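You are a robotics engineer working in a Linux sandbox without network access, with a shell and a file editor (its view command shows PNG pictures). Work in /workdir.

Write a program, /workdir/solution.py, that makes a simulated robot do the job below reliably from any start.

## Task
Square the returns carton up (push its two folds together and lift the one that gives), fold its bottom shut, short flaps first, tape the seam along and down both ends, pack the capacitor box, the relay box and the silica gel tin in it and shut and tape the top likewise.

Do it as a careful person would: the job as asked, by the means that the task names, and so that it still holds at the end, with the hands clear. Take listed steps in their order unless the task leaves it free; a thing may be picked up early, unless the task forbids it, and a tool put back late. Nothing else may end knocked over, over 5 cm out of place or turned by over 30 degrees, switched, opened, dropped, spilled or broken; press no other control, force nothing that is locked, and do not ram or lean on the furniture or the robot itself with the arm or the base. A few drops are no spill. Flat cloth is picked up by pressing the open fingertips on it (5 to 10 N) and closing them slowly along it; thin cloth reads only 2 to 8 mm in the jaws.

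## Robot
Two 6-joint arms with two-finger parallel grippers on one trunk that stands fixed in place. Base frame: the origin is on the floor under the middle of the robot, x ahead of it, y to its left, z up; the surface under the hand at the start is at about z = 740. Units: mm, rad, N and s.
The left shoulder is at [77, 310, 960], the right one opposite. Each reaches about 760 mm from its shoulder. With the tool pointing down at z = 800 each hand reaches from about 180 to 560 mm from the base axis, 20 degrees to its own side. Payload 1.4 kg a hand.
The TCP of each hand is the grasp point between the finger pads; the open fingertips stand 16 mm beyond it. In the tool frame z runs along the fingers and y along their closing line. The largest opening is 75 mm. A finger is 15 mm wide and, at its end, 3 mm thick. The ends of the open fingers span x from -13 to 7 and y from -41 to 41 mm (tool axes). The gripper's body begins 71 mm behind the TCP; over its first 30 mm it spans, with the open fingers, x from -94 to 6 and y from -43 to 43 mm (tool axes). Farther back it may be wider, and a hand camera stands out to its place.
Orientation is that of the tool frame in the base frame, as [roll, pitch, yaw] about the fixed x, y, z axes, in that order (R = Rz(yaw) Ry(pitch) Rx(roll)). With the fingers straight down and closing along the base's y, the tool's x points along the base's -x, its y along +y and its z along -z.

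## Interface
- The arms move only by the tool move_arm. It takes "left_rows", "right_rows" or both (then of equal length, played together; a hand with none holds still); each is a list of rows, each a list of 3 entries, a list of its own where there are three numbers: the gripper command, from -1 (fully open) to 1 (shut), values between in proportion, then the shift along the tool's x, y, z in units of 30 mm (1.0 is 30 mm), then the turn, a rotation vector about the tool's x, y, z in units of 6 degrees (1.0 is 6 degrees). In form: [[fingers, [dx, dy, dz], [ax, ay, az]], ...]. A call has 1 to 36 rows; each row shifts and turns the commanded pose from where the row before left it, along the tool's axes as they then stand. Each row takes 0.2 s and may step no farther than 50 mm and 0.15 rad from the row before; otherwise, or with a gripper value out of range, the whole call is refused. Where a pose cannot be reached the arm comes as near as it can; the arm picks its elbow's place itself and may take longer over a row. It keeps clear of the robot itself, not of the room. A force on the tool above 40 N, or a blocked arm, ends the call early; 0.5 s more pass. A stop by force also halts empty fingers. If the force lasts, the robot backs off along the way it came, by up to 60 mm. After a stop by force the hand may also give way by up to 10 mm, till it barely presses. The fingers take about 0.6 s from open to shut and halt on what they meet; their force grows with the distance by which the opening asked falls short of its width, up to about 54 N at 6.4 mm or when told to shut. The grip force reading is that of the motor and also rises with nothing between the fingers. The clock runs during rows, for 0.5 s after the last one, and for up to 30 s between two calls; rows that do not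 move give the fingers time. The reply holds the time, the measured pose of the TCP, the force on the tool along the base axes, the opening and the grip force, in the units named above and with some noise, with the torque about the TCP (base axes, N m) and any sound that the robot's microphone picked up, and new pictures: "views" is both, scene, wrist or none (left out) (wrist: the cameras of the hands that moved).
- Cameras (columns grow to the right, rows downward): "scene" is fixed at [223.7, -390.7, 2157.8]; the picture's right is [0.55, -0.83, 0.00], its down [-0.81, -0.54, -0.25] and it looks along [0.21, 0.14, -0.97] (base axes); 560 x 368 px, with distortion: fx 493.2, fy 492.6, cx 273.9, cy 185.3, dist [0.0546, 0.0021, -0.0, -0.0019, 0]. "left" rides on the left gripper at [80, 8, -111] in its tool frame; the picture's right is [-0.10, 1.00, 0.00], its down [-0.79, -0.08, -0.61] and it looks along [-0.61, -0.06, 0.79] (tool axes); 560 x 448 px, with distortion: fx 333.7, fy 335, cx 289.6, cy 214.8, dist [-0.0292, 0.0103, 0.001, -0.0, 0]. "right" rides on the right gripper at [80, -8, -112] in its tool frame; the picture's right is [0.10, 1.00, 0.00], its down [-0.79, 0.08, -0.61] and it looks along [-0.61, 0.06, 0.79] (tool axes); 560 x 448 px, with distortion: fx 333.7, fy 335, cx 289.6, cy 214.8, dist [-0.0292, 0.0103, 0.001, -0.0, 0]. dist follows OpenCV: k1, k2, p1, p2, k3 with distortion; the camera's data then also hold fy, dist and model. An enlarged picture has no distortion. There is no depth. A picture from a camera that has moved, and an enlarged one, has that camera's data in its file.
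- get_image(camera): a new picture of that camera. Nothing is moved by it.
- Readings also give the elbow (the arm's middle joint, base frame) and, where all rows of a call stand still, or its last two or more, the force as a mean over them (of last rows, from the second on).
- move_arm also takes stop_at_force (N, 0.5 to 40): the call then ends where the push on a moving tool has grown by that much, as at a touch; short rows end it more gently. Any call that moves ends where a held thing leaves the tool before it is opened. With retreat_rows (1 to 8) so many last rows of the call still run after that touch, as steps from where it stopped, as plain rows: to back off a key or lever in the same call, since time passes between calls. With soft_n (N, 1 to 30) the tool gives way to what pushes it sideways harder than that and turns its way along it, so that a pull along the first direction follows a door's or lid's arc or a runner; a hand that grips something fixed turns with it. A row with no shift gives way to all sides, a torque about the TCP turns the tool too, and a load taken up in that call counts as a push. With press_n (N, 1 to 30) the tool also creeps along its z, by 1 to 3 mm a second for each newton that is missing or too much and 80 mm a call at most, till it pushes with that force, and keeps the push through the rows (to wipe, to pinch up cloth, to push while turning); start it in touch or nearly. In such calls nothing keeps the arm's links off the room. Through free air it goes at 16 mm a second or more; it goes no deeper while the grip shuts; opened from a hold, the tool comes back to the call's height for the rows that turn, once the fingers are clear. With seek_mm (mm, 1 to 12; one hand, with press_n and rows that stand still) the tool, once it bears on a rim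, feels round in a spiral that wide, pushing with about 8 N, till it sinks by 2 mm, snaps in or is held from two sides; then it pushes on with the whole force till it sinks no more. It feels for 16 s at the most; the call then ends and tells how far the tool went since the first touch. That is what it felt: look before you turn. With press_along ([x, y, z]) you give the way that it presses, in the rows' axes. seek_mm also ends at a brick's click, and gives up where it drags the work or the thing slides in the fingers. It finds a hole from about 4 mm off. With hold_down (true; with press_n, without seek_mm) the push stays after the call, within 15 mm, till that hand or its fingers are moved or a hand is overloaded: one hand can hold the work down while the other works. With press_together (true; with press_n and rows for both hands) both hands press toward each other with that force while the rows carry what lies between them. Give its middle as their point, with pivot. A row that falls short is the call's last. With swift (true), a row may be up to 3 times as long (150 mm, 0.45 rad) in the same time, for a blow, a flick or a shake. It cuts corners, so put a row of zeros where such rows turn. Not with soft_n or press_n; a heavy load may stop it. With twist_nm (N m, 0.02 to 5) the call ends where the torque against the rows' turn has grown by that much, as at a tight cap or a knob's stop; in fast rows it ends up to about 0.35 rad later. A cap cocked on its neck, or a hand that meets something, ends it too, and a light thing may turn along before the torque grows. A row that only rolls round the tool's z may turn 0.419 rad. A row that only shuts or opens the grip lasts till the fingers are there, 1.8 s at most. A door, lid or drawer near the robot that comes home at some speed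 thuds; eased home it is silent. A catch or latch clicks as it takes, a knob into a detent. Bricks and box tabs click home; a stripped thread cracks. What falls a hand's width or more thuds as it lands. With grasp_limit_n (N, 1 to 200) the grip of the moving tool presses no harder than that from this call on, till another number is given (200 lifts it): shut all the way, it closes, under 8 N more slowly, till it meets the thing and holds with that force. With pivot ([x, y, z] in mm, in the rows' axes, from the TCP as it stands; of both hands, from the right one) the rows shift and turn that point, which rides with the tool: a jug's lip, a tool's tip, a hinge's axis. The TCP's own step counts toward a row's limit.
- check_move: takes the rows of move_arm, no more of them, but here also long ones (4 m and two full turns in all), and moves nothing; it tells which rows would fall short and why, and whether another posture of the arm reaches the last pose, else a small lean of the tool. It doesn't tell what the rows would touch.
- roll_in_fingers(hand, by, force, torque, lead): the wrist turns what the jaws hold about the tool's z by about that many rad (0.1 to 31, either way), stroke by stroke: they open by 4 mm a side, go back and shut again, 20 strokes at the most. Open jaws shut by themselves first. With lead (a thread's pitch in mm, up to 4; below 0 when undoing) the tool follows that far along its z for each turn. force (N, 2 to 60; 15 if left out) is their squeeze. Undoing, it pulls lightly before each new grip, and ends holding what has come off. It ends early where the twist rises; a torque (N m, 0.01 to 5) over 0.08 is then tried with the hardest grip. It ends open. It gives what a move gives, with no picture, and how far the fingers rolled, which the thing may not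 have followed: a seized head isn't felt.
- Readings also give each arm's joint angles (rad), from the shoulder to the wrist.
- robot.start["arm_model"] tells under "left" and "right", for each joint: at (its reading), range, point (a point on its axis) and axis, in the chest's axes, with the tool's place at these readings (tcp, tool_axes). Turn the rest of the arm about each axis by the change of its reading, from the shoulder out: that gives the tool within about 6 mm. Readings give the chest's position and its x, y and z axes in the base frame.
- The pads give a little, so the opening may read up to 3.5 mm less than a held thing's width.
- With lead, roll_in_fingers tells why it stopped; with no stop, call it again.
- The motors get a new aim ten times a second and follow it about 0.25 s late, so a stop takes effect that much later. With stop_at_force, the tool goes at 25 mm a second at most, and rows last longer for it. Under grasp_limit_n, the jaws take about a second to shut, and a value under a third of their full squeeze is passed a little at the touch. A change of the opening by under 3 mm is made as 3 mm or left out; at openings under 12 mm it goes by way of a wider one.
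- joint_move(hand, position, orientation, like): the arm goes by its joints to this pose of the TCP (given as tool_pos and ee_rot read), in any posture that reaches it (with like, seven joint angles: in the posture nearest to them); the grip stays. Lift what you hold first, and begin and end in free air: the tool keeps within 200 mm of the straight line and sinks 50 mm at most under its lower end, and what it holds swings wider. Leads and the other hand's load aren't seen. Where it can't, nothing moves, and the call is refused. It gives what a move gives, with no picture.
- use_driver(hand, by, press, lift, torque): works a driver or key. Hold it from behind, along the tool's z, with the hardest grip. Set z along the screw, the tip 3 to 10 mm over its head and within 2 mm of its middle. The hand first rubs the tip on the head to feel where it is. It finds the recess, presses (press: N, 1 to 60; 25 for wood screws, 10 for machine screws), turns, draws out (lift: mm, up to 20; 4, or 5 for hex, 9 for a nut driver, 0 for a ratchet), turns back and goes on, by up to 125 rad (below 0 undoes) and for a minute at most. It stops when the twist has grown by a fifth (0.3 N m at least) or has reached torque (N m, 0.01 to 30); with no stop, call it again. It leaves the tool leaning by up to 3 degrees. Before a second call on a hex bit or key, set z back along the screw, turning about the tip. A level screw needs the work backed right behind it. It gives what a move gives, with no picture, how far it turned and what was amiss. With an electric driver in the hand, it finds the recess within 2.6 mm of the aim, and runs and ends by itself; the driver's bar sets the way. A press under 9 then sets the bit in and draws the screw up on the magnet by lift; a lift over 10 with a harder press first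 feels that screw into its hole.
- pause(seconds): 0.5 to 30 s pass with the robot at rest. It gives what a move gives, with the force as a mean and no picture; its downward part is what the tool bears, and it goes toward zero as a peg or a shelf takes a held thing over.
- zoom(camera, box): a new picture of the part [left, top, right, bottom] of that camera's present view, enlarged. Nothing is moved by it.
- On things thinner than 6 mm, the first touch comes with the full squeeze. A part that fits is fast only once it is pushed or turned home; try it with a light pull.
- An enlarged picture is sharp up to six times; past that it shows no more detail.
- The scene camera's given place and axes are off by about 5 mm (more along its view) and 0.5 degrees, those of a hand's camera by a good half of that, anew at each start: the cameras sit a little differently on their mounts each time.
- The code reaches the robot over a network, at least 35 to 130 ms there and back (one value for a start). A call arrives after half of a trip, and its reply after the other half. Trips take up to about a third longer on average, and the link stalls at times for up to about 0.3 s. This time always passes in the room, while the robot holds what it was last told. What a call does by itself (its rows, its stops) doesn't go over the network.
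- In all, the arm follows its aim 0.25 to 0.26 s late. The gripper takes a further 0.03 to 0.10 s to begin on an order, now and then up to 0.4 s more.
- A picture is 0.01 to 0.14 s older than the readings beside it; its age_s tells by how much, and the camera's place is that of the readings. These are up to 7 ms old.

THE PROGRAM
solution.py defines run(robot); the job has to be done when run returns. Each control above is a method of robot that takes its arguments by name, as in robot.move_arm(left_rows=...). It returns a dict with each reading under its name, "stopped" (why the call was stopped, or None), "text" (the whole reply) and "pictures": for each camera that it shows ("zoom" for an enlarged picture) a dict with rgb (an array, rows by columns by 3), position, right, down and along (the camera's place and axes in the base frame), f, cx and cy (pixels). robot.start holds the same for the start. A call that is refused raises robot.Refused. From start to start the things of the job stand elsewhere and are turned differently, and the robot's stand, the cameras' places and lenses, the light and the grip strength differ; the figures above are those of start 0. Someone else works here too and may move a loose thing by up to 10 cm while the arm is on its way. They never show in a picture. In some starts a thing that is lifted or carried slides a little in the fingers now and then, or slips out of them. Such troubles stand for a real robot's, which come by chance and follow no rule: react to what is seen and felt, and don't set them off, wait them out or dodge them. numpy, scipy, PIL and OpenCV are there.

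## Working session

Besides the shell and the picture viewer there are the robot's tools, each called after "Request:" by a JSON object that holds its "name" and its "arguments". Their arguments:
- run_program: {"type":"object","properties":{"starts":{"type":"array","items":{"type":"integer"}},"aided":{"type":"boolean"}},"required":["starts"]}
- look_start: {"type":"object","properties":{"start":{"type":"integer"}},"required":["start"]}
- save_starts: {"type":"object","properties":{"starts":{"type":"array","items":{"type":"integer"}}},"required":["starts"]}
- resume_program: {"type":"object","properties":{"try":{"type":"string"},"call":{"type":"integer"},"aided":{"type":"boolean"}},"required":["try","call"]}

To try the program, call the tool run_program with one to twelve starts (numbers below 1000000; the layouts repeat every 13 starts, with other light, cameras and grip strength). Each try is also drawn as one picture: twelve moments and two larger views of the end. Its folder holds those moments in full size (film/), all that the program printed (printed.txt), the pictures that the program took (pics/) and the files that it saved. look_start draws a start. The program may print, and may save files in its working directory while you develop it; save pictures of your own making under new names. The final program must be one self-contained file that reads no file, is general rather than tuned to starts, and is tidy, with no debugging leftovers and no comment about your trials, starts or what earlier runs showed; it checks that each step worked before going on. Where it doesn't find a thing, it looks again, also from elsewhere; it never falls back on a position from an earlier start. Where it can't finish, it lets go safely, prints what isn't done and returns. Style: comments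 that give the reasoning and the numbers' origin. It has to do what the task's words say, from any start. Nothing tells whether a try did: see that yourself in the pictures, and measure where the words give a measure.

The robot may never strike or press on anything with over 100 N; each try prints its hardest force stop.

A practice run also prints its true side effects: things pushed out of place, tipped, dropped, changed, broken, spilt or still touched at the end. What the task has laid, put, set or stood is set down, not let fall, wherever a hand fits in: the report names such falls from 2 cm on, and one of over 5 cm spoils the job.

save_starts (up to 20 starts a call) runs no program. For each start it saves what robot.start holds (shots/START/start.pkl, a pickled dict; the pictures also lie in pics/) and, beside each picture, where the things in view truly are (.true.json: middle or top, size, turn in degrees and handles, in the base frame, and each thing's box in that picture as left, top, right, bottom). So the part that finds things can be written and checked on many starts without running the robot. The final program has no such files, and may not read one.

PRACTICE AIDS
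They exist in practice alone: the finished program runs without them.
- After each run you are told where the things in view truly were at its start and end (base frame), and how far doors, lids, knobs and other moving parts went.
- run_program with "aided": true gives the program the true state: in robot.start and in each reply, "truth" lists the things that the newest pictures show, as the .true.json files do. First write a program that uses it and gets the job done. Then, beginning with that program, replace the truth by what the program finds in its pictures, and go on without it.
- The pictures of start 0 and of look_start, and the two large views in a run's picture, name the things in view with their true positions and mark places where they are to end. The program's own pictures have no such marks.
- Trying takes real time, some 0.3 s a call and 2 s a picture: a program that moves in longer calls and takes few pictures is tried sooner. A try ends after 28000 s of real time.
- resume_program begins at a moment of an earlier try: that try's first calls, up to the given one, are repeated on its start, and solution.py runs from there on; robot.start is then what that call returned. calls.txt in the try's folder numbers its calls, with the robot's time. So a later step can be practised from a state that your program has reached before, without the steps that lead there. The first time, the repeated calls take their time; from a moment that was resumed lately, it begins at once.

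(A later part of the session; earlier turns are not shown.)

View /workdir/runs/132_start178/film.png

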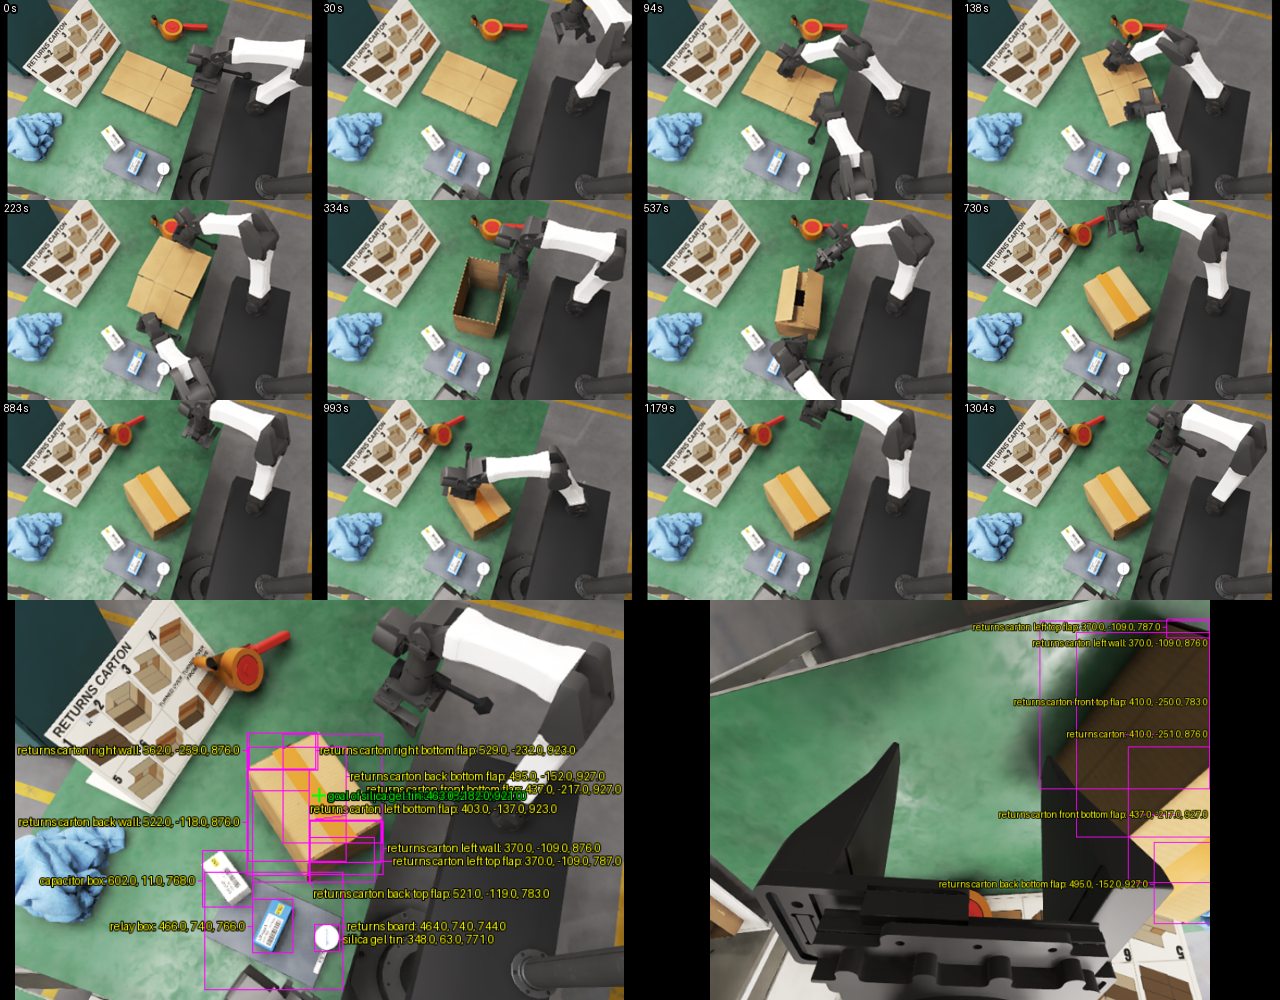

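```bash
cd /workdir; sed -n 104,113p src/d_pictures.py; sed -n 289,331p src/d_pictures.py; sed -n '/^class Gun/,$p' src/c_things.py; python3 dev/mont.py runs/132_start178/pics '337_right.png,339_right.png,341_right.png,343_right.png,345_right.png,347_right.png,350_right.png,352_right.png,354_right.png' 3 0.7; cat runs/132_start178/pics/341_right.json | head -c 700
```

```text
def board_mask(view):
    """The carton's board, with any tape on it."""
    return np.logical_or(*colours(view))


def red_mask(view):
    """The gun's red in a hand's picture, where strong light bleaches it to a pale pink."""
    red, blue, light = np.moveaxis(view.tones(), -1, 0)
    return (red > np.interp(light, (5.0, 5.4), (0.22, 0.05))) & (blue > -0.45 * red - 0.06)

def match_gun(view):
    """The gun that best fits a picture, either way up, and its misfit. Its red parts tell its pose.
    The handle alone would fit either way round, so half of the roll round the hub has to be yellow too."""
    places = grid(np.arange(100, 1000, CELL), np.arange(-950, 200, CELL), TABLE_Z + 48)
    red, yellow = red_mask(view), board_mask(view)
    votes = [np.float32(np.where(view.sample(mask, places) > 0.5, 1, -0.6) * view.sees(places)) for mask in (red, yellow)]
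    fits = []
    for side in (1, -1):
        matches = []
        for yaw in range(-180, 180, 10):
            gun, shapes = Gun(0, 0, yaw, side), np.zeros((2, 81, 81), np.float32)
            for part in gun.outline():
                cv2.fillConvexPoly(shapes[0], cv2.convexHull(np.int32(part[:, 1::-1] / CELL + 40.5)), 1)
            shapes[1][tuple(np.int32(gun.circle(46)[:, :2].T / CELL + 40.5))] = 3
            scores = sum(cv2.filter2D(vote, -1, shape, borderType=cv2.BORDER_CONSTANT) for vote, shape in zip(votes, shapes))
            _, score, _, (j, i) = cv2.minMaxLoc(scores)
            matches.append((score, *places[i, j, :2], yaw))
        gun, rest = Gun(*max(matches)[1:], side), copy.copy(view)
        for _ in range(2 if side < 0 else 1):
            gun, misfit = fit_outline(rest, red, gun, dict(x=5, y=5, yaw=4))
            # Seen at a slant, a plate that is up hides more of the handle.
            rest.hidden = view.hidden | (view.drawn([corners(gun.at(vec(54, -8, 30)), vec(96, 32, 0), gun.axes)]) > red)
        roll = view.sample(yellow, gun.circle(46)[None])[0][view.sees(gun.circle(46))]
        fits.append((gun, misfit + max(0.5 - (roll.sum() + 0.5) / (len(roll) + 1), 0)))
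    if min(misfit for _, misfit in fits) > 0.4:
        fits += fits_on_edge(view)
    return min(fits, key=lambda fit: fit[1])


def fits_on_edge(view):
    """Fits a standing gun to each patch of red and orange. Half of its handle has to show red,
    and since its outline is less telling than that of the red parts, its misfit counts more."""
    red, orange, fits = red_mask(view), colours(view)[1], []
    for blob in blobs((red | board_mask(view)) & ~view.hidden, 1500):
        if red[blob].mean() > 0.04 and orange[blob].mean() > 0.25:
            x, y, _ = view.on_level(np.argwhere(blob).mean(0)[::-1], TABLE_Z + 60)
            for yaw, tilt in itertools.product(range(0, 360, 90), GunOnEdge.TILTS):
                gun, misfit = fit_outline(view, blob, GunOnEdge(x, y, yaw, tilt), dict(x=10, y=10, yaw=15))
                handle = view.drawn(gun.outline()[1:]) > view.drawn(gun.outline()[:1])
                fits.append((gun, 1.4 * misfit + max(0.5 - (red & handle).sum() / (handle.sum() + 1), 0)))
    return fits


class Gun:
    """The tape gun. In its own frame x runs from the handle to the head and z is up as it lies on its
    side plate; the sizes were measured in the pictures. Plate up (side = -1), it is its mirror image."""
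    HUB, HANDLE, ROLLER = vec(33, 11, 27), vec(-90, -17, 0), vec(139, -49, 0)
    BALLS = vec([-138, -17, 0, 20], [-100, -17, 0, 20], [105, -30, 0, 28], [139, -49, 0, 26],
                *[[33 + 30 * x, 11 + 30 * y, 0, 29] for x, y, _ in CIRCLE[::4]])

    def __init__(self, x, y, yaw, side=1, up=0.0):
        self.x, self.y, self.yaw, self.side = x, y, yaw, side
        self.centre, self.axes = vec(x, y, TABLE_Z + 29 + up), turn(Z, yaw * DEG)

    def at(self, points):
        return self.centre + (points * vec(1, self.side, 1)) @ self.axes.T

    def moved(self, x=0.0, y=0.0, yaw=0.0, up=0.0):
        return Gun(self.x + x, self.y + y, self.yaw + yaw, self.side, up)

    def near(self, other, mm, degrees):
        return self.side == other.side and np.linalg.norm(other.centre - self.centre) < mm and abs(wrap(other.yaw - self.yaw)) < degrees

    def way_to(self, goal):
        return [self.moved(t * (goal.x - self.x), t * (goal.y - self.y), t * wrap(goal.yaw - self.yaw)) for t in np.linspace(0, 1, 7)]

    def boxes(self):
        parts = ((33, 11, 0), (108, 108, 58)), ((120, -35, 0), (65, 55, 58)), (self.HANDLE, (130, 21, 29))
        return [box(self.at(middle), size, self.axes) for middle, size in parts]

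    def circle(self, radius):
        """Points round the hub, on the roll's upper face. Where the plate is up, it covers them up to y = 26."""
        points = self.HUB + radius * CIRCLE
        return self.at(points if self.side > 0 else points[points[:, 1] > 24])

    def outline(self):
        """Its red parts: the hub of the roll and the handle, of which the plate may cover 17 mm."""
        covered = 8.5 * (self.side < 0) * X
        return [self.circle(36), corners(self.at(self.HANDLE - covered), vec(65, 10.5, 14.5) - covered, self.axes)]

    def pose(self, grasp, up=0.0):
        return self.at(grasp.at) + up * Z, self.axes @ grasp.axes


class GunOnEdge(Gun):
    """After a fall, the gun may stand on any two of its roll, its roller and the end of its handle."""
    TILTS = 21, -50, 187  # how far its head is then raised, by its sizes

    def __init__(self, x, y, yaw, tilt):
        super().__init__(x, y, yaw)
        self.tilt, self.axes = tilt, self.axes @ turn(Y, -tilt * DEG) @ turn(X, -90 * DEG)
        self.centre[2] += TABLE_Z - np.vstack(self.outline())[:, 2].min()

    def moved(self, x, y, yaw):
        return GunOnEdge(self.x + x, self.y + y, self.yaw + yaw, self.tilt)

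    def outline(self):
        """The tape, from its roll to the roller, and the handle."""
        tape = [vec(x, y, z) + radius * CIRCLE for (x, y, _), radius in ((self.HUB, 54), (self.ROLLER, 12)) for z in (-24, 24)]
        return [self.at(np.vstack(tape)), super().outline()[1]]


class Grasp:
    """The hand on the gun's handle, in the gun's frame. The fingers are tilted toward the head,
    and to the side; facing is 1 with the hand's camera toward the head, and -1 the other way round."""

    def __init__(self, tilt, facing, side=0.0, along=-62):
        self.at = vec(along, -17, -2)
        self.axes = turn(X, -side * DEG) @ frame_of(-facing * Y, turn(Y, -tilt * DEG) @ -Z)

    def in_tool(self, points):
        return (points - self.at) @ self.axes

    def balls(self):
        return np.c_[self.in_tool(Gun.BALLS[:, :3]), Gun.BALLS[:, 3]]
9 pics
{"position": [443.5, -363.8, 1049.7], "right": [0.612, 0.7222, 0.3221], "down": [0.1187, -0.4866, 0.8655], "along": [0.7819, -0.4915, -0.3835], "f": 333.7, "cx": 289.6, "cy": 214.8, "fy": 335.0, "dist": [-0.0292, 0.0103, 0.001, -0.0, 0], "model": "radial", "age_s": 0.047}
```

View /tmp/a.png

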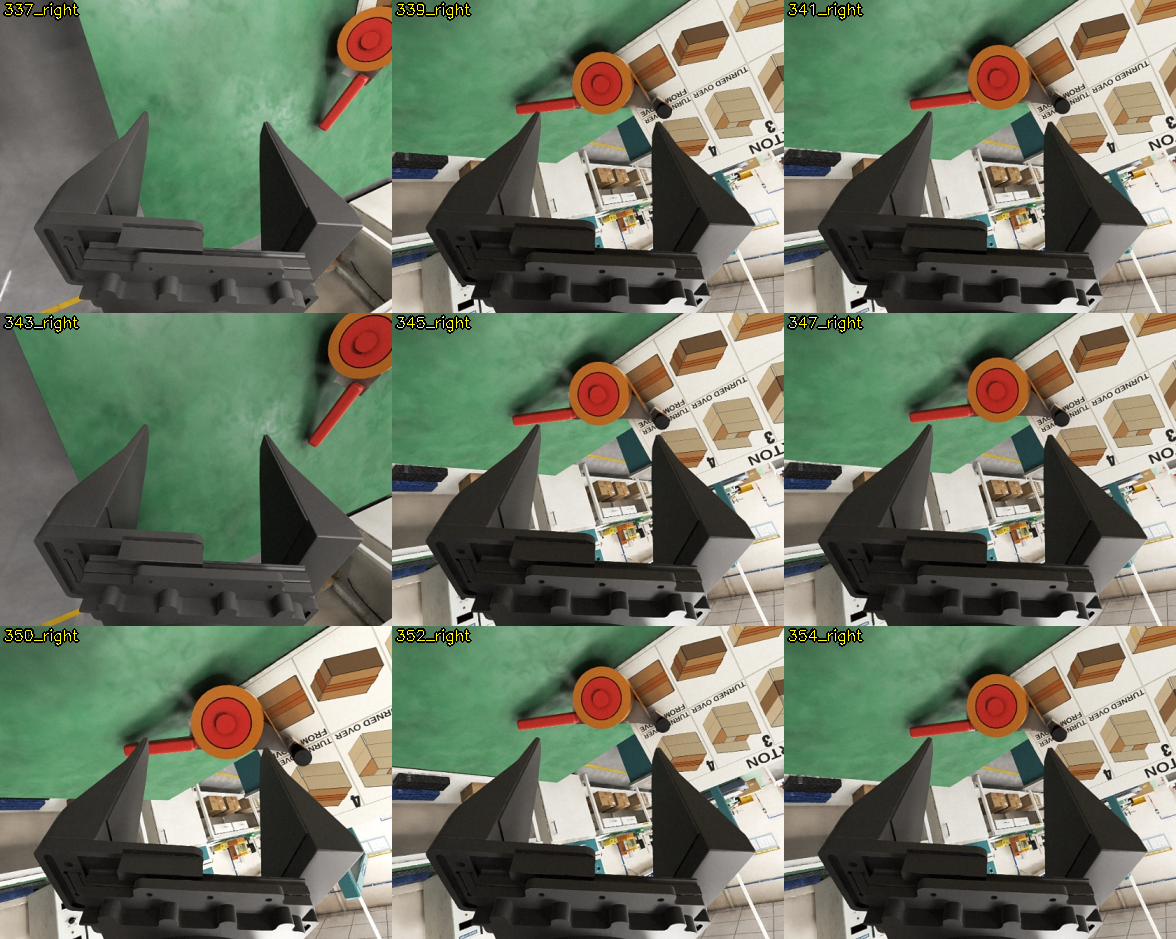

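```bash
cd /workdir; sed -n 141,232p src/h_taping.py; sed -n 4,57p src/d_pictures.py
```

```text
        arms.fingers({"right": 1}, 4 if newtons > 20 else 7, grasp_limit_n=newtons)
        self.mind_gun()

    def lift_gun(self, grasp):
        self.take_gun(grasp)
        self.held["right"], self.arms.load["right"] = (self.gun, grasp), grasp.balls()
        self.arms.move({"right": self.gun.pose(grasp, 28)}, step=8)
        self.mind_gun()

    def mind_gun(self):
        self.expect(17 < self.arms.width("right") < 27, "the tape gun is not in the hand")  # its handle is 21 mm thick

    def put_gun(self, gun, grasp):
        arms = self.arms
        arms.move({"right": gun.pose(grasp, -3)}, step=5)
        arms.fingers({"right": -0.6})
        self.held.pop("right", None)
        arms.load["right"], self.gun = NOTHING, gun
        arms.move({"right": gun.pose(grasp, 70)})

    def topple_gun(self):
        """A gun that stands on its edge is pushed over by its roll or its head, toward its place if the hand
        can get behind it. The fingertip rises as it pushes; else its friction would hold the gun down."""
        arms, gun = self.arms, self.gun
        across = gun.axes[:, 2] * np.sign(gun.axes[:, 2] @ (GUN_READY.centre - gun.centre))

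        def poses(option):
            sign, along, heading, lean, roll = option
            R = down(bearing_of("right", gun.centre) + heading, lean, 0, roll)
            return [tip("right", R, gun.at(along * X) + sign * by * across + up * Z)
                    for by, up in ((-70, 90), (-70, 8), (-34, 8), (55, 62), (55, 100))]

        options = itertools.product((1, -1), (40, 70, 100), (0, -25, 25, -50, 50), range(20, 71, 10), (0, 90, -90))
        way = poses(arms.easiest("right", options, lambda option: poses(option)[:2], self.boxes(), 1, 3))
        arms.travel({"right": way[0]}, self.boxes(), {"right": 1})
        arms.move(*[{"right": pose} for pose in way[1:]], step=6)

    def flip_gun(self):
        """Pinched lightly near the end of its handle, the gun pivots between the pads. It is raised until it
        hangs head down, and the hand swings over to its other side. There it grips hard and brings the gun down.
        If it has not swung all the way, its head lands first; so the grip is eased again for the last bit."""
        arms, before, after = self.arms, Grasp(20, -1, along=-104), Grasp(28, 1, along=-104)
        self.take_gun(before, 11)
        gun, goal = self.gun, Gun(GUN_READY.x, GUN_READY.y, GUN_READY.yaw, -self.gun.side)
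        way = [(gun.at(before.at + vec(ahead, 0, up)), gun.axes @ Grasp(tilt, -1).axes)
               for ahead, up, tilt in ((15, 100, 25), (70, 200, 40), (160, 262, 60), (170, 275, 80))]
        arms.move(*[{"right": pose} for pose in way], step=12, swing=0.06, settle=5)
        arms.fingers({"right": 1}, 4, grasp_limit_n=200)
        self.held["right"], arms.load["right"] = (goal, after), after.balls()
        self.mind_gun()
        arms.travel({"right": (goal.at(after.at + vec(100, 0, 190)), goal.pose(after)[1])}, self.boxes(), step=25)
        arms.move({"right": goal.pose(after, 30)}, step=8)
        arms.fingers({"right": 1}, 4, grasp_limit_n=16)
        self.mind_gun()
        self.put_gun(goal, after)

    def carry_gun(self, goal):
        """Moves the gun to a goal, lying on its side and just clear of the table. Where one grasp does not reach
        all the way, the gun is set down and taken anew. After a fall it may have to be drawn nearer or turned over."""
        options = vec(*itertools.product(range(-45, 46, 15), (-1, 1), range(-20, 21, 10)))
        for _ in range(9):
            gun = self.gun
            if isinstance(gun, GunOnEdge):
                self.topple_gun()
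                self.find_gun()
                continue
            if gun.near(goal, 25, 10):
                return
            if gun.near(GUN_UPSIDE_DOWN, 25, 10):
                self.flip_gun()
                self.find_gun()
                continue
            # Where the plate is up, it covers the root of the handle.
            grasps = [Grasp(*option, -62 if gun.side > 0 else -88) for option in options]
            way, boxes = gun.way_to(goal if gun.side > 0 else GUN_UPSIDE_DOWN), self.table.tall + self.carton.boxes()
            gaps = [box_gaps((place.at(Gun.BALLS[:, :3]), Gun.BALLS[:, 3]), boxes).min() for place in way]
            rooms = [self.arms.room("right", *stack(place.pose(grasp, up) for grasp in grasps), boxes + place.boxes()[:2], -0.6)
                     .clip(max=gap - min(gaps[0], 0) + 12) for place, gap in zip(way, gaps) for up in (0, 70)]
            rooms = np.minimum.accumulate(rooms)[1::2].clip(max=12)
            # The hand's camera sees the gun best when the fingers lean toward its head.
            worth = (rooms > 0) * (np.arange(len(way))[:, None] + 1) * 10 + rooms - np.abs(options - vec(25, -1, 0)) @ vec(0.05, 1, 0.2)
            last, best = np.unravel_index(worth.argmax(), worth.shape)
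            if last and rooms[last, best] > 0:
                self.lift_gun(grasps[best])
                self.arms.move(*[{"right": place.pose(grasps[best], 28)} for place in self.gun.way_to(way[last])], step=15)
                self.mind_gun()
                self.put_gun(way[last], grasps[best])
            else:
                way = GUN_READY.at(Gun.HUB) - gun.at(Gun.HUB)
                self.drag("right", gun.at(Gun.HUB), 38, way * min(1, 170 / np.linalg.norm(way)), 18)
                self.find_gun()
        raise Trouble("the tape gun cannot be brought to its place")
class View:
    """A picture, freed of distortion, with its camera."""

    def __init__(self, picture, cast=vec(0, 0, 0)):
        self.position = vec(*picture["position"])
        self.axes = np.c_[picture["right"], picture["down"], picture["along"]]
        self.K = vec([picture["f"], 0, picture["cx"]], [0, picture.get("fy", picture["f"]), picture["cy"]], [0, 0, 1])
        self.rgb = np.ascontiguousarray(picture["rgb"])
        if "dist" in picture:
            self.rgb = cv2.undistort(self.rgb, self.K, vec(*picture["dist"]))
        self.size, self.cast = vec(*self.rgb.shape[1::-1]), cast.astype(np.float32)
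        self.hidden = np.zeros(self.rgb.shape[:2], bool)  # where the arms are in the way

    def carried(self, start, end):
        """The same picture, with its camera taken along from one pose of the hand to another."""
        view, R = copy.copy(self), end[1] @ start[1].T
        view.position, view.axes = end[0] + R @ (self.position - start[0]), R @ self.axes
        return view

    def pixels(self, points):
        p = (points - self.position) @ self.axes @ self.K.T
        return p[..., :2] / np.maximum(p[..., 2:], 1.0)

    def sees(self, points):
        p = self.pixels(points)
        column, row = np.moveaxis(np.clip(p, 0, self.size - 1).astype(int), -1, 0)
        return ((p >= 0) & (p <= self.size - 1)).all(-1) & ~self.hidden[row, column]

    def on_level(self, pixels, z):
        """Where the rays through these pixels meet the level z."""
        rays = np.concatenate([pixels, np.ones_like(pixels[..., :1])], -1) @ np.linalg.inv(self.K).T @ self.axes.T
        return self.position + rays * (z - self.position[2]) / rays[..., 2:]

    def sample(self, image, points):
        p = self.pixels(points).astype(np.float32)
        return cv2.remap(image.astype(np.float32), p[..., 0], p[..., 1], cv2.INTER_LINEAR)

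    def tones(self, blur=0.8):
        """log(red / green), log(blue / green), log(green). A colour cast only shifts these."""
        light = np.log(cv2.GaussianBlur(self.rgb.astype(np.float32), (0, 0), blur) + 4)
        return np.dstack([light[..., 0] - light[..., 1], light[..., 2] - light[..., 1], light[..., 1]]) - self.cast

    def drawn(self, solids, balls=((), ())):
        """Where convex solids (given by their corners) and balls lie in the picture."""
        mask = np.zeros(self.rgb.shape[:2], np.uint8)
        for points in solids:
            hull = cv2.convexHull(np.int32(np.clip(self.pixels(points), -9000, 9000) * 16))
            cv2.fillConvexPoly(mask, hull, 1, shift=4)
        for centre, radius in zip(*balls):
            depth = (centre - self.position) @ self.axes[:, 2]
            if depth > 2 * radius:
                cv2.circle(mask, np.int32(self.pixels(centre)).tolist(), int(radius * self.K[0, 0] / depth), 1, -1)
        return mask
```

```bash
cd /workdir; ls; wc -l src/*; ls runs | tail -30
```

```text
dev
pics
runs
shots
solution.py
src
start0
v001_fit.jpg
v001_fit.pkl
v002_fit.jpg
v002_fit.pkl
v003_fit.jpg
v003_fit.pkl
v004_fit.jpg
v004_fit.pkl
   204 src/a_geometry.py
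   238 src/b_motion.py
   227 src/c_things.py
   451 src/d_pictures.py
   183 src/e_eyes.py
   274 src/f_job.py
   468 src/g_folding.py
   300 src/h_taping.py
     6 src/head.txt
   147 src/i_packing.py
    87 src/j_job.py
  2585 total
125_start563
126_start157
126_start17
126_start500
126_start502
126_start510
126_start524
126_start534
126_start539
126_start548
126_start563
126_start574
126_start578
127_start563
128_start17
129_start17
130_start17
131_start17
132_start172
132_start173
132_start174
132_start175
132_start176
132_start177
132_start178
132_start179
132_start180
132_start181
132_start182
132_start183
```

```bash
cd /workdir; cat src/f_job.py
```

```text
# ----------------------------------------------------------------------------- the job
# Places (x, y, yaw) where both hands reach all round the carton, for folding and packing and for
# taping. The best comes first; the others lie ever farther to the right, away from the goods.
FOLD_SPOTS = np.linspace((450, -190, 5), (420, -265, -1), 16)
TAPE_SPOTS = np.linspace((450, -180, 39), (385, -245, 39), 14)
# The wrist can only hold the gun upright if it has taken it with the camera toward the head,
# and for that the gun has to lie like this.
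GUN_READY, TAPING = Gun(430, -530, 50), Grasp(15, 1)
# Where a gun that has fallen plate up is turned over: its head points away from the shoulder.
GUN_UPSIDE_DOWN = Gun(480, -540, -20, -1)


class Bench:
    """What is known about the things on the table, and the ways to look at and shift the carton."""

    def __init__(self, robot):
        self.arms = Arms(robot)
        self.eyes = Eyes(self.arms)
        self.carton = self.table = self.gun = self.gun_home = None
        self.goods = {}  # those still on the table, by name; None for one that has not been found
        self.held = {}  # hand: the thing as it lay when it was picked up, and the hand's hold on it
        self.trial = 0  # how often the present step has failed
        self.missed = []  # where things have been looked for in vain during that step

    @staticmethod
    def expect(condition, trouble):
        if not condition:
            raise Trouble(trouble)

    def in_place(self, seen, where):
        """A thing that is not seen where the hands are about to take it has to be looked for anew.
        If it is then found in the same place, it was only hidden, by glare or by an arm."""
        again = any(np.linalg.norm(where - place) < 15 for place in self.missed)
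        self.missed += [] if seen else [where]
        return seen or again

    def others(self):
        """All that stands on the table besides the carton, as boxes."""
        things = [thing for thing in (self.gun, *self.goods.values()) if thing]
        held = [thing for thing, _ in self.held.values()]
        return self.table.tall + [b for thing in things if thing not in held for b in thing.boxes()]

    def boxes(self):
        return self.others() + self.carton.boxes()

    def gap(self, points):
        """How far places on the table are from all else that is on it."""
        level = points * vec(1, 1, 0) + (TABLE_Z + 20) * Z
        return np.minimum(self.table.gap(points), box_gaps((level, 0), self.others()))

    def survey(self):
        """The joints' errors put a fingertip off by up to 3 cm, and the scene camera's a thing by up to 2 cm.
        The flat carton, seen by all three cameras, tells both. Then the other things are looked for."""
        arms, eyes = self.arms, self.eyes
        unknown = [box((500, 0, TABLE_Z), (700, 1600, 160)), box((850, -100, 880), (400, 800, 280))]
        in_use = grid(np.arange(260, 720, 50), np.arange(-720, 350, 50))
        eyes.make_way(in_use, unknown)
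        eyes.cast = eyes.cast + colour_cast(eyes.view())
        flat = eyes.flat()
        shots = {hand: eyes.shots(hand, flat, unknown) for hand in HANDS}
        eyes.make_way(in_use, unknown)
        self.expect(eyes.flat().off(flat) < 8, "the carton has been moved")
        errors, self.carton, misfit = fit_joints(shots, flat)
        self.expect(misfit < 2.5, "the hands' pictures of the carton do not agree")
        eyes.shift = eyes.shift + self.carton.middle - flat.middle
        for hand in HANDS:
            arms.correct(hand, errors[hand])
        view = eyes.view()
        self.table = Table(view, self.carton)
        for name in ("relay box", "capacitor box", "silica gel tin"):
            self.goods[name] = self.spot_good(view, name)
        self.find_gun()

    def spot_good(self, view, name):
        floor = box((self.table.near - 200, 0, TABLE_Z + 45), (400, 1600, 2))  # glare on it can pass for a white box
        return self.eyes.good(view, name, self.boxes() + [floor])

    def find_gun(self):
        """The scene camera may not take in the gun's corner of the table, so the right hand looks: first
        where the gun was, then farther out, where it may have fallen. Any glimpse of it is followed up."""
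        places = (500, -560), (680, -560), (720, -400), (450, -690), (370, -520), (780, -680), (650, -200)
        spots = ([self.gun.centre] if self.gun else []) + [vec(x, y, TABLE_Z) for x, y in places]
        # Lying, the gun is 58 mm high. After a fall it may stand on its edge.
        boxes = self.boxes() + [box((600, -600, TABLE_Z), (700, 500, 130)), box((770, -580, TABLE_Z), (360, 500, 280))]

        def glimpses():
            for spot in spots:
                yield spot
                if spot is spots[1]:
                    gun, misfit = match_gun(self.eyes.view())
                    yield from [gun.centre] * int(misfit < 1)

        for spot in glimpses():
            for _ in range(3):
                spot = np.clip(spot, (280, -760, 0), (820, -150, 800))
                view = self.eyes.peer("right", spot, Z, boxes, (250, 350, 450))
                gun, misfit = match_gun(view)
                hub, handle = (view.sees(part).mean() > 0.45 for part in gun.outline())
                if misfit < 0.4 and hub and handle and np.linalg.norm(gun.centre - spot) < 130:
                    self.gun = gun
                    return
                if misfit > 1:
                    break
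                spot = gun.centre if hub else gun.at(Gun.HANDLE)
        raise Trouble("the tape gun is not to be found")

    def look(self, *other_states, **steps):
        """Finds the carton again, with the hands out of the way."""
        self.eyes.make_way(self.carton.outline(), self.boxes())
        carton, misfit, view = self.eyes.carton([self.carton, *other_states], self.others(), **steps)
        if misfit > 0.3:
            raise Trouble("the carton is not in the shape that it should have")
        self.carton = carton
        self.table.update(view, carton)
        return view

    def still_there(self, within=12):
        """Whether the carton is where it was, as far as the arms let it be seen."""
        view = self.eyes.about(self.carton, 45, self.others())
        seen, misfit = fit_outline(view, board_mask(view), self.carton, dict(x=6, y=6))
        same = np.linalg.norm(seen.middle - self.carton.middle) < within and misfit < 0.5
        return self.in_place(same or view.sees(self.carton.rim()).mean() < 0.2, self.carton.middle)

    def placed(self, carton, spots):
        """This carton at each of the spots, and well on the table."""
        return [carton.but(x=max(x, self.table.near + 110), y=y, yaw=yaw) for x, y, yaw in spots]

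    def free_spot(self, carton, spots=FOLD_SPOTS, enough=20):
        return max(self.placed(carton, spots), key=lambda carton: min(self.gap(carton.rim()).min(), enough))

    @staticmethod
    def touches(carton):
        """Where fingertips may press the carton to shift it, in its own frame: (place, push,
        orientations of the hand), and the pairs of these that go together."""
        leans = list(itertools.product((0, -22, 22), (0, -25, 25)))
        if carton.skew < 35:  # anywhere on top of the flat carton, but well apart
            R = np.array([turn(X, a * DEG) @ turn(Y, b * DEG) @ down(heading) for a, b in leans for heading in range(0, 360, 45)])
            touches = [(vec(u, v, 10), -Z, R) for u in range(-160, 161, 80) for v in (-100, 0, 100)]
            return touches, [(i, j) for i, j in itertools.permutations(range(len(touches)), 2)
                             if np.linalg.norm(touches[i][0] - touches[j][0]) > 150]
        touches, half = [], vec(124, 89 if carton.pitch else 52, 0)
        for axis, along, sign in itertools.product((X, Y) if carton.pitch else (X,), (0, -0.4, 0.4, -0.75, 0.75), (-1, 1)):
            inward = sign * axis
            # The fingers slant in toward the wall, so that only a tip touches it.
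            slant, lean, heading = vec(*itertools.product((24, 38, 52), (0, -22, 22, -45, 45), range(0, 360, 30))).T
            R = turn(np.cross(inward, Z), slant * DEG) @ turn(inward, lean * DEG) @ down(heading)
            touches.append((half * (along * (X + Y - axis) - inward) + (carton.middle[2] - TABLE_Z + 15) * Z, inward, R))
        return touches, [(i, i ^ 1) for i in range(len(touches))]

    def shove_grips(self, way, tried):
        """The two touches that take the carton as far along a way as the arms can go, as
        {hand: (place, push, orientation)}, and that part of the way. Places that were tried in
        vain count for less."""
        arms, (touches, pairs) = self.arms, self.touches(way[0])
        stages = [(c, out, self.others() + c.boxes()) for c, out in ((way[0], 22), *((c, 0) for c in way))]

        def reach(hand, where, push, R):
            room, score = np.full(len(R), 16.0), np.zeros(len(R))
            for done, (c, out, boxes) in enumerate(stages):
                on = room > 4
                tool = c.frame @ R[on]
                p = c.at(*(where - out * push)) + 8 * Z - tool @ FINGERTIP
                room[on] = np.minimum(room[on], arms.room(hand, p, tool, boxes, 1))
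                score = np.where(room > 4, done + room / 20, score)
            # The flat side of a finger holds better on the board than its narrow edge does.
            pick = np.argmax(score - 0.5 * np.abs(R[:, :, 0] @ push) * (score > 0))
            return score[pick], (where, push, R[pick])

        plans, best = [], {hand: [reach(hand, *touch) for touch in touches] for hand in HANDS}
        for i, j in pairs:
            (a, left), (b, right) = best["left"][i], best["right"][j]
            vain = sum(np.allclose(left[0], where) for where in tried)
            off_middle = np.linalg.norm((left[0] + right[0])[:2]) / 2
            plans.append((min(a, b) * 0.4 ** vain - off_middle / 400, dict(left=left, right=right), way[:int(min(a, b))]))
        for _, grips, part in sorted(plans, key=lambda plan: -plan[0]):
            if len(part) > 1 and ball_gap(*(
                    arms.balls(h, inverse(h, *stack(tip(h, c.frame @ R, c.at(*where)) for c in part))[0], 1)
                    for h, (where, _, R) in grips.items())).min() > 25:
                return grips, part
        return None, []

    def plan_shove(self, goal, tried):
        """Goes straight for the goal; where that gets nowhere, only slides, only turns, or draws away from what hems it in."""
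        now = self.carton
        slide, spin = (goal.x - now.x, goal.y - now.y, 0), wrap(goal.yaw - now.yaw)
        asides = sorted(35 * CIRCLE[::4], key=lambda by: -self.gap(now.moved(yaw=spin / 3).rim() + by).min())[:2]
        for (x, y, _), yaw in ((slide, spin), (slide, 0), (0 * Z, spin), *itertools.product(asides, (spin, 0))):
            length = np.hypot(x, y) + 4 * abs(yaw)
            way = [now.moved(x=t * x, y=t * y, yaw=t * yaw) for t in np.linspace(0, 1, 2 + int(length / 35))]
            tightest = min(self.gap(now.rim()).min(), 0) - 8
            grips, way = self.shove_grips([*itertools.takewhile(lambda c: self.gap(c.rim()).min() > tightest, way)], tried)
            if way and length > 8:
                return grips, way
        raise Trouble("the hands cannot get at the carton to shift it")

    def both_bear(self, pushes, least):
        """Whether both hands push in these directions, with so much between them. The joints'
        friction shifts a few newtons from one reading to the other."""
        forces = [-self.arms.force(hand) @ push for hand, push in pushes.items()]
        return min(forces) > 1.5 and sum(forces) > least

    def slide(self, grips, way):
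        """Takes the carton along a way with two fingertips, which press it with 7.5 N.
        They hold on the board better than the board does on the mat."""
        arms, start = self.arms, way[0]
        flat, extra = start.skew < 35, {hand: 0 * Z for hand in HANDS}

        def poses(c, out=0.0, force=0.0):
            return {h: tip(h, c.frame @ R, c.at(*(where - out * push)) + extra[h], force * c.frame @ push)
                    for h, (where, push, R) in grips.items()}

        arms.travel(poses(start, 22), self.boxes(), dict(left=1, right=1))
        if not self.still_there():
            return
        for hand in HANDS if flat else ():
            level = start.at(*grips[hand][0])[2]
            extra[hand] = (arms.land(hand, level) - level) * Z
        arms.move(poses(start, 0 if flat else 4), poses(start, force=7.5), step=6, settle=3)
        if self.both_bear({h: start.frame @ push for h, (_, push, _) in grips.items()}, 7):
            offsets = {h: arms.point(h) - start.at(*where) for h, (where, _, _) in grips.items()}
            for self.carton in (*way, way[-1]):
                across = self.carton.frame @ unit(grips["left"][0] - grips["right"][0])
                if not arms.move(poses(self.carton, force=7.5), step=10, swing=0.05):
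                    break
                # The soft arms trail by a centimetre or two; that is made up for, but not against each other.
                short = {h: self.carton.at(*grips[h][0]) + offsets[h] - arms.point(h) for h in HANDS}
                for hand in HANDS:
                    change = short[hand] + across * (across @ (short[OTHER[hand]] - short[hand])) / 2
                    if flat:  # downward, a millimetre of the command makes about a newton
                        change[2] = arms.force(hand)[2] - 7.5
                    extra[hand] = np.clip(extra[hand] + 0.6 * change, -30, 30)
            arms.move(poses(self.carton, force=7.5), step=5)
        # The fingertips leave from where they are, so as not to take the carton along.
        for hand, (where, push, _) in grips.items():
            extra[hand] = arms.point(hand) - self.carton.at(*where)
        arms.move(poses(self.carton, 8), poses(self.carton, 28), step=8)

    def drag(self, hand, middle, radius, way, newtons):
        """A thing that the jaws cannot get at is drawn along a way by the fingertips, which press
        on its top within a radius of its middle."""
        arms, bearing = self.arms, bearing_of(hand, middle)

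        def poses(option, up=0.0):
            share, lean, roll = option
            return [tip(hand, down(bearing, lean, 0, roll), middle + share * radius * unit(way) + done * way + (height + up) * Z, -force * Z)
                    for done, height, force in ((0, 35, 0), (0, 0, 0), (0, 0, newtons), (1, 0, newtons), (1, 0, -5), (1, 40, -5))]

        options = itertools.product((0.5, 1), range(20, 81, 10), (90, -90, 45, -45, 0))
        option = arms.easiest(hand, options, lambda option: poses(option)[:2], self.boxes(), 1, 3)
        arms.travel({hand: poses(option)[0]}, self.boxes(), {hand: 1})
        up = arms.land(hand, middle[2], 60) - middle[2]
        arms.move(*[{hand: pose} for pose in (poses(option, up)[2:] if up > -18 else poses(option)[:1])], step=10)

    def shove(self, goal, will_do, **steps):
        """Slides the carton toward a goal, in as many goes as it takes until its place will do."""
        tried = []
        while not will_do(self.carton):
            if len(tried) > 5:
                raise Trouble("the carton could not be brought to where the hands can work on it")
            before = self.carton
            grips, way = self.plan_shove(goal, tried)
            self.slide(grips, way)
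            self.look(**steps)
            if self.carton.off(way[-1]) > 0.6 * before.off(way[-1]):
                tried.append(grips["left"][0])

    def stands_at(self, carton, spots):
        """Whether the carton is at one of the spots, more exactly so after a failure."""
        return min(map(carton.off, self.placed(carton, spots))) < (20 if self.trial else 28)

    def bring(self, spots):
        self.shove(self.free_spot(self.carton, spots), lambda carton: self.stands_at(carton, spots))
```

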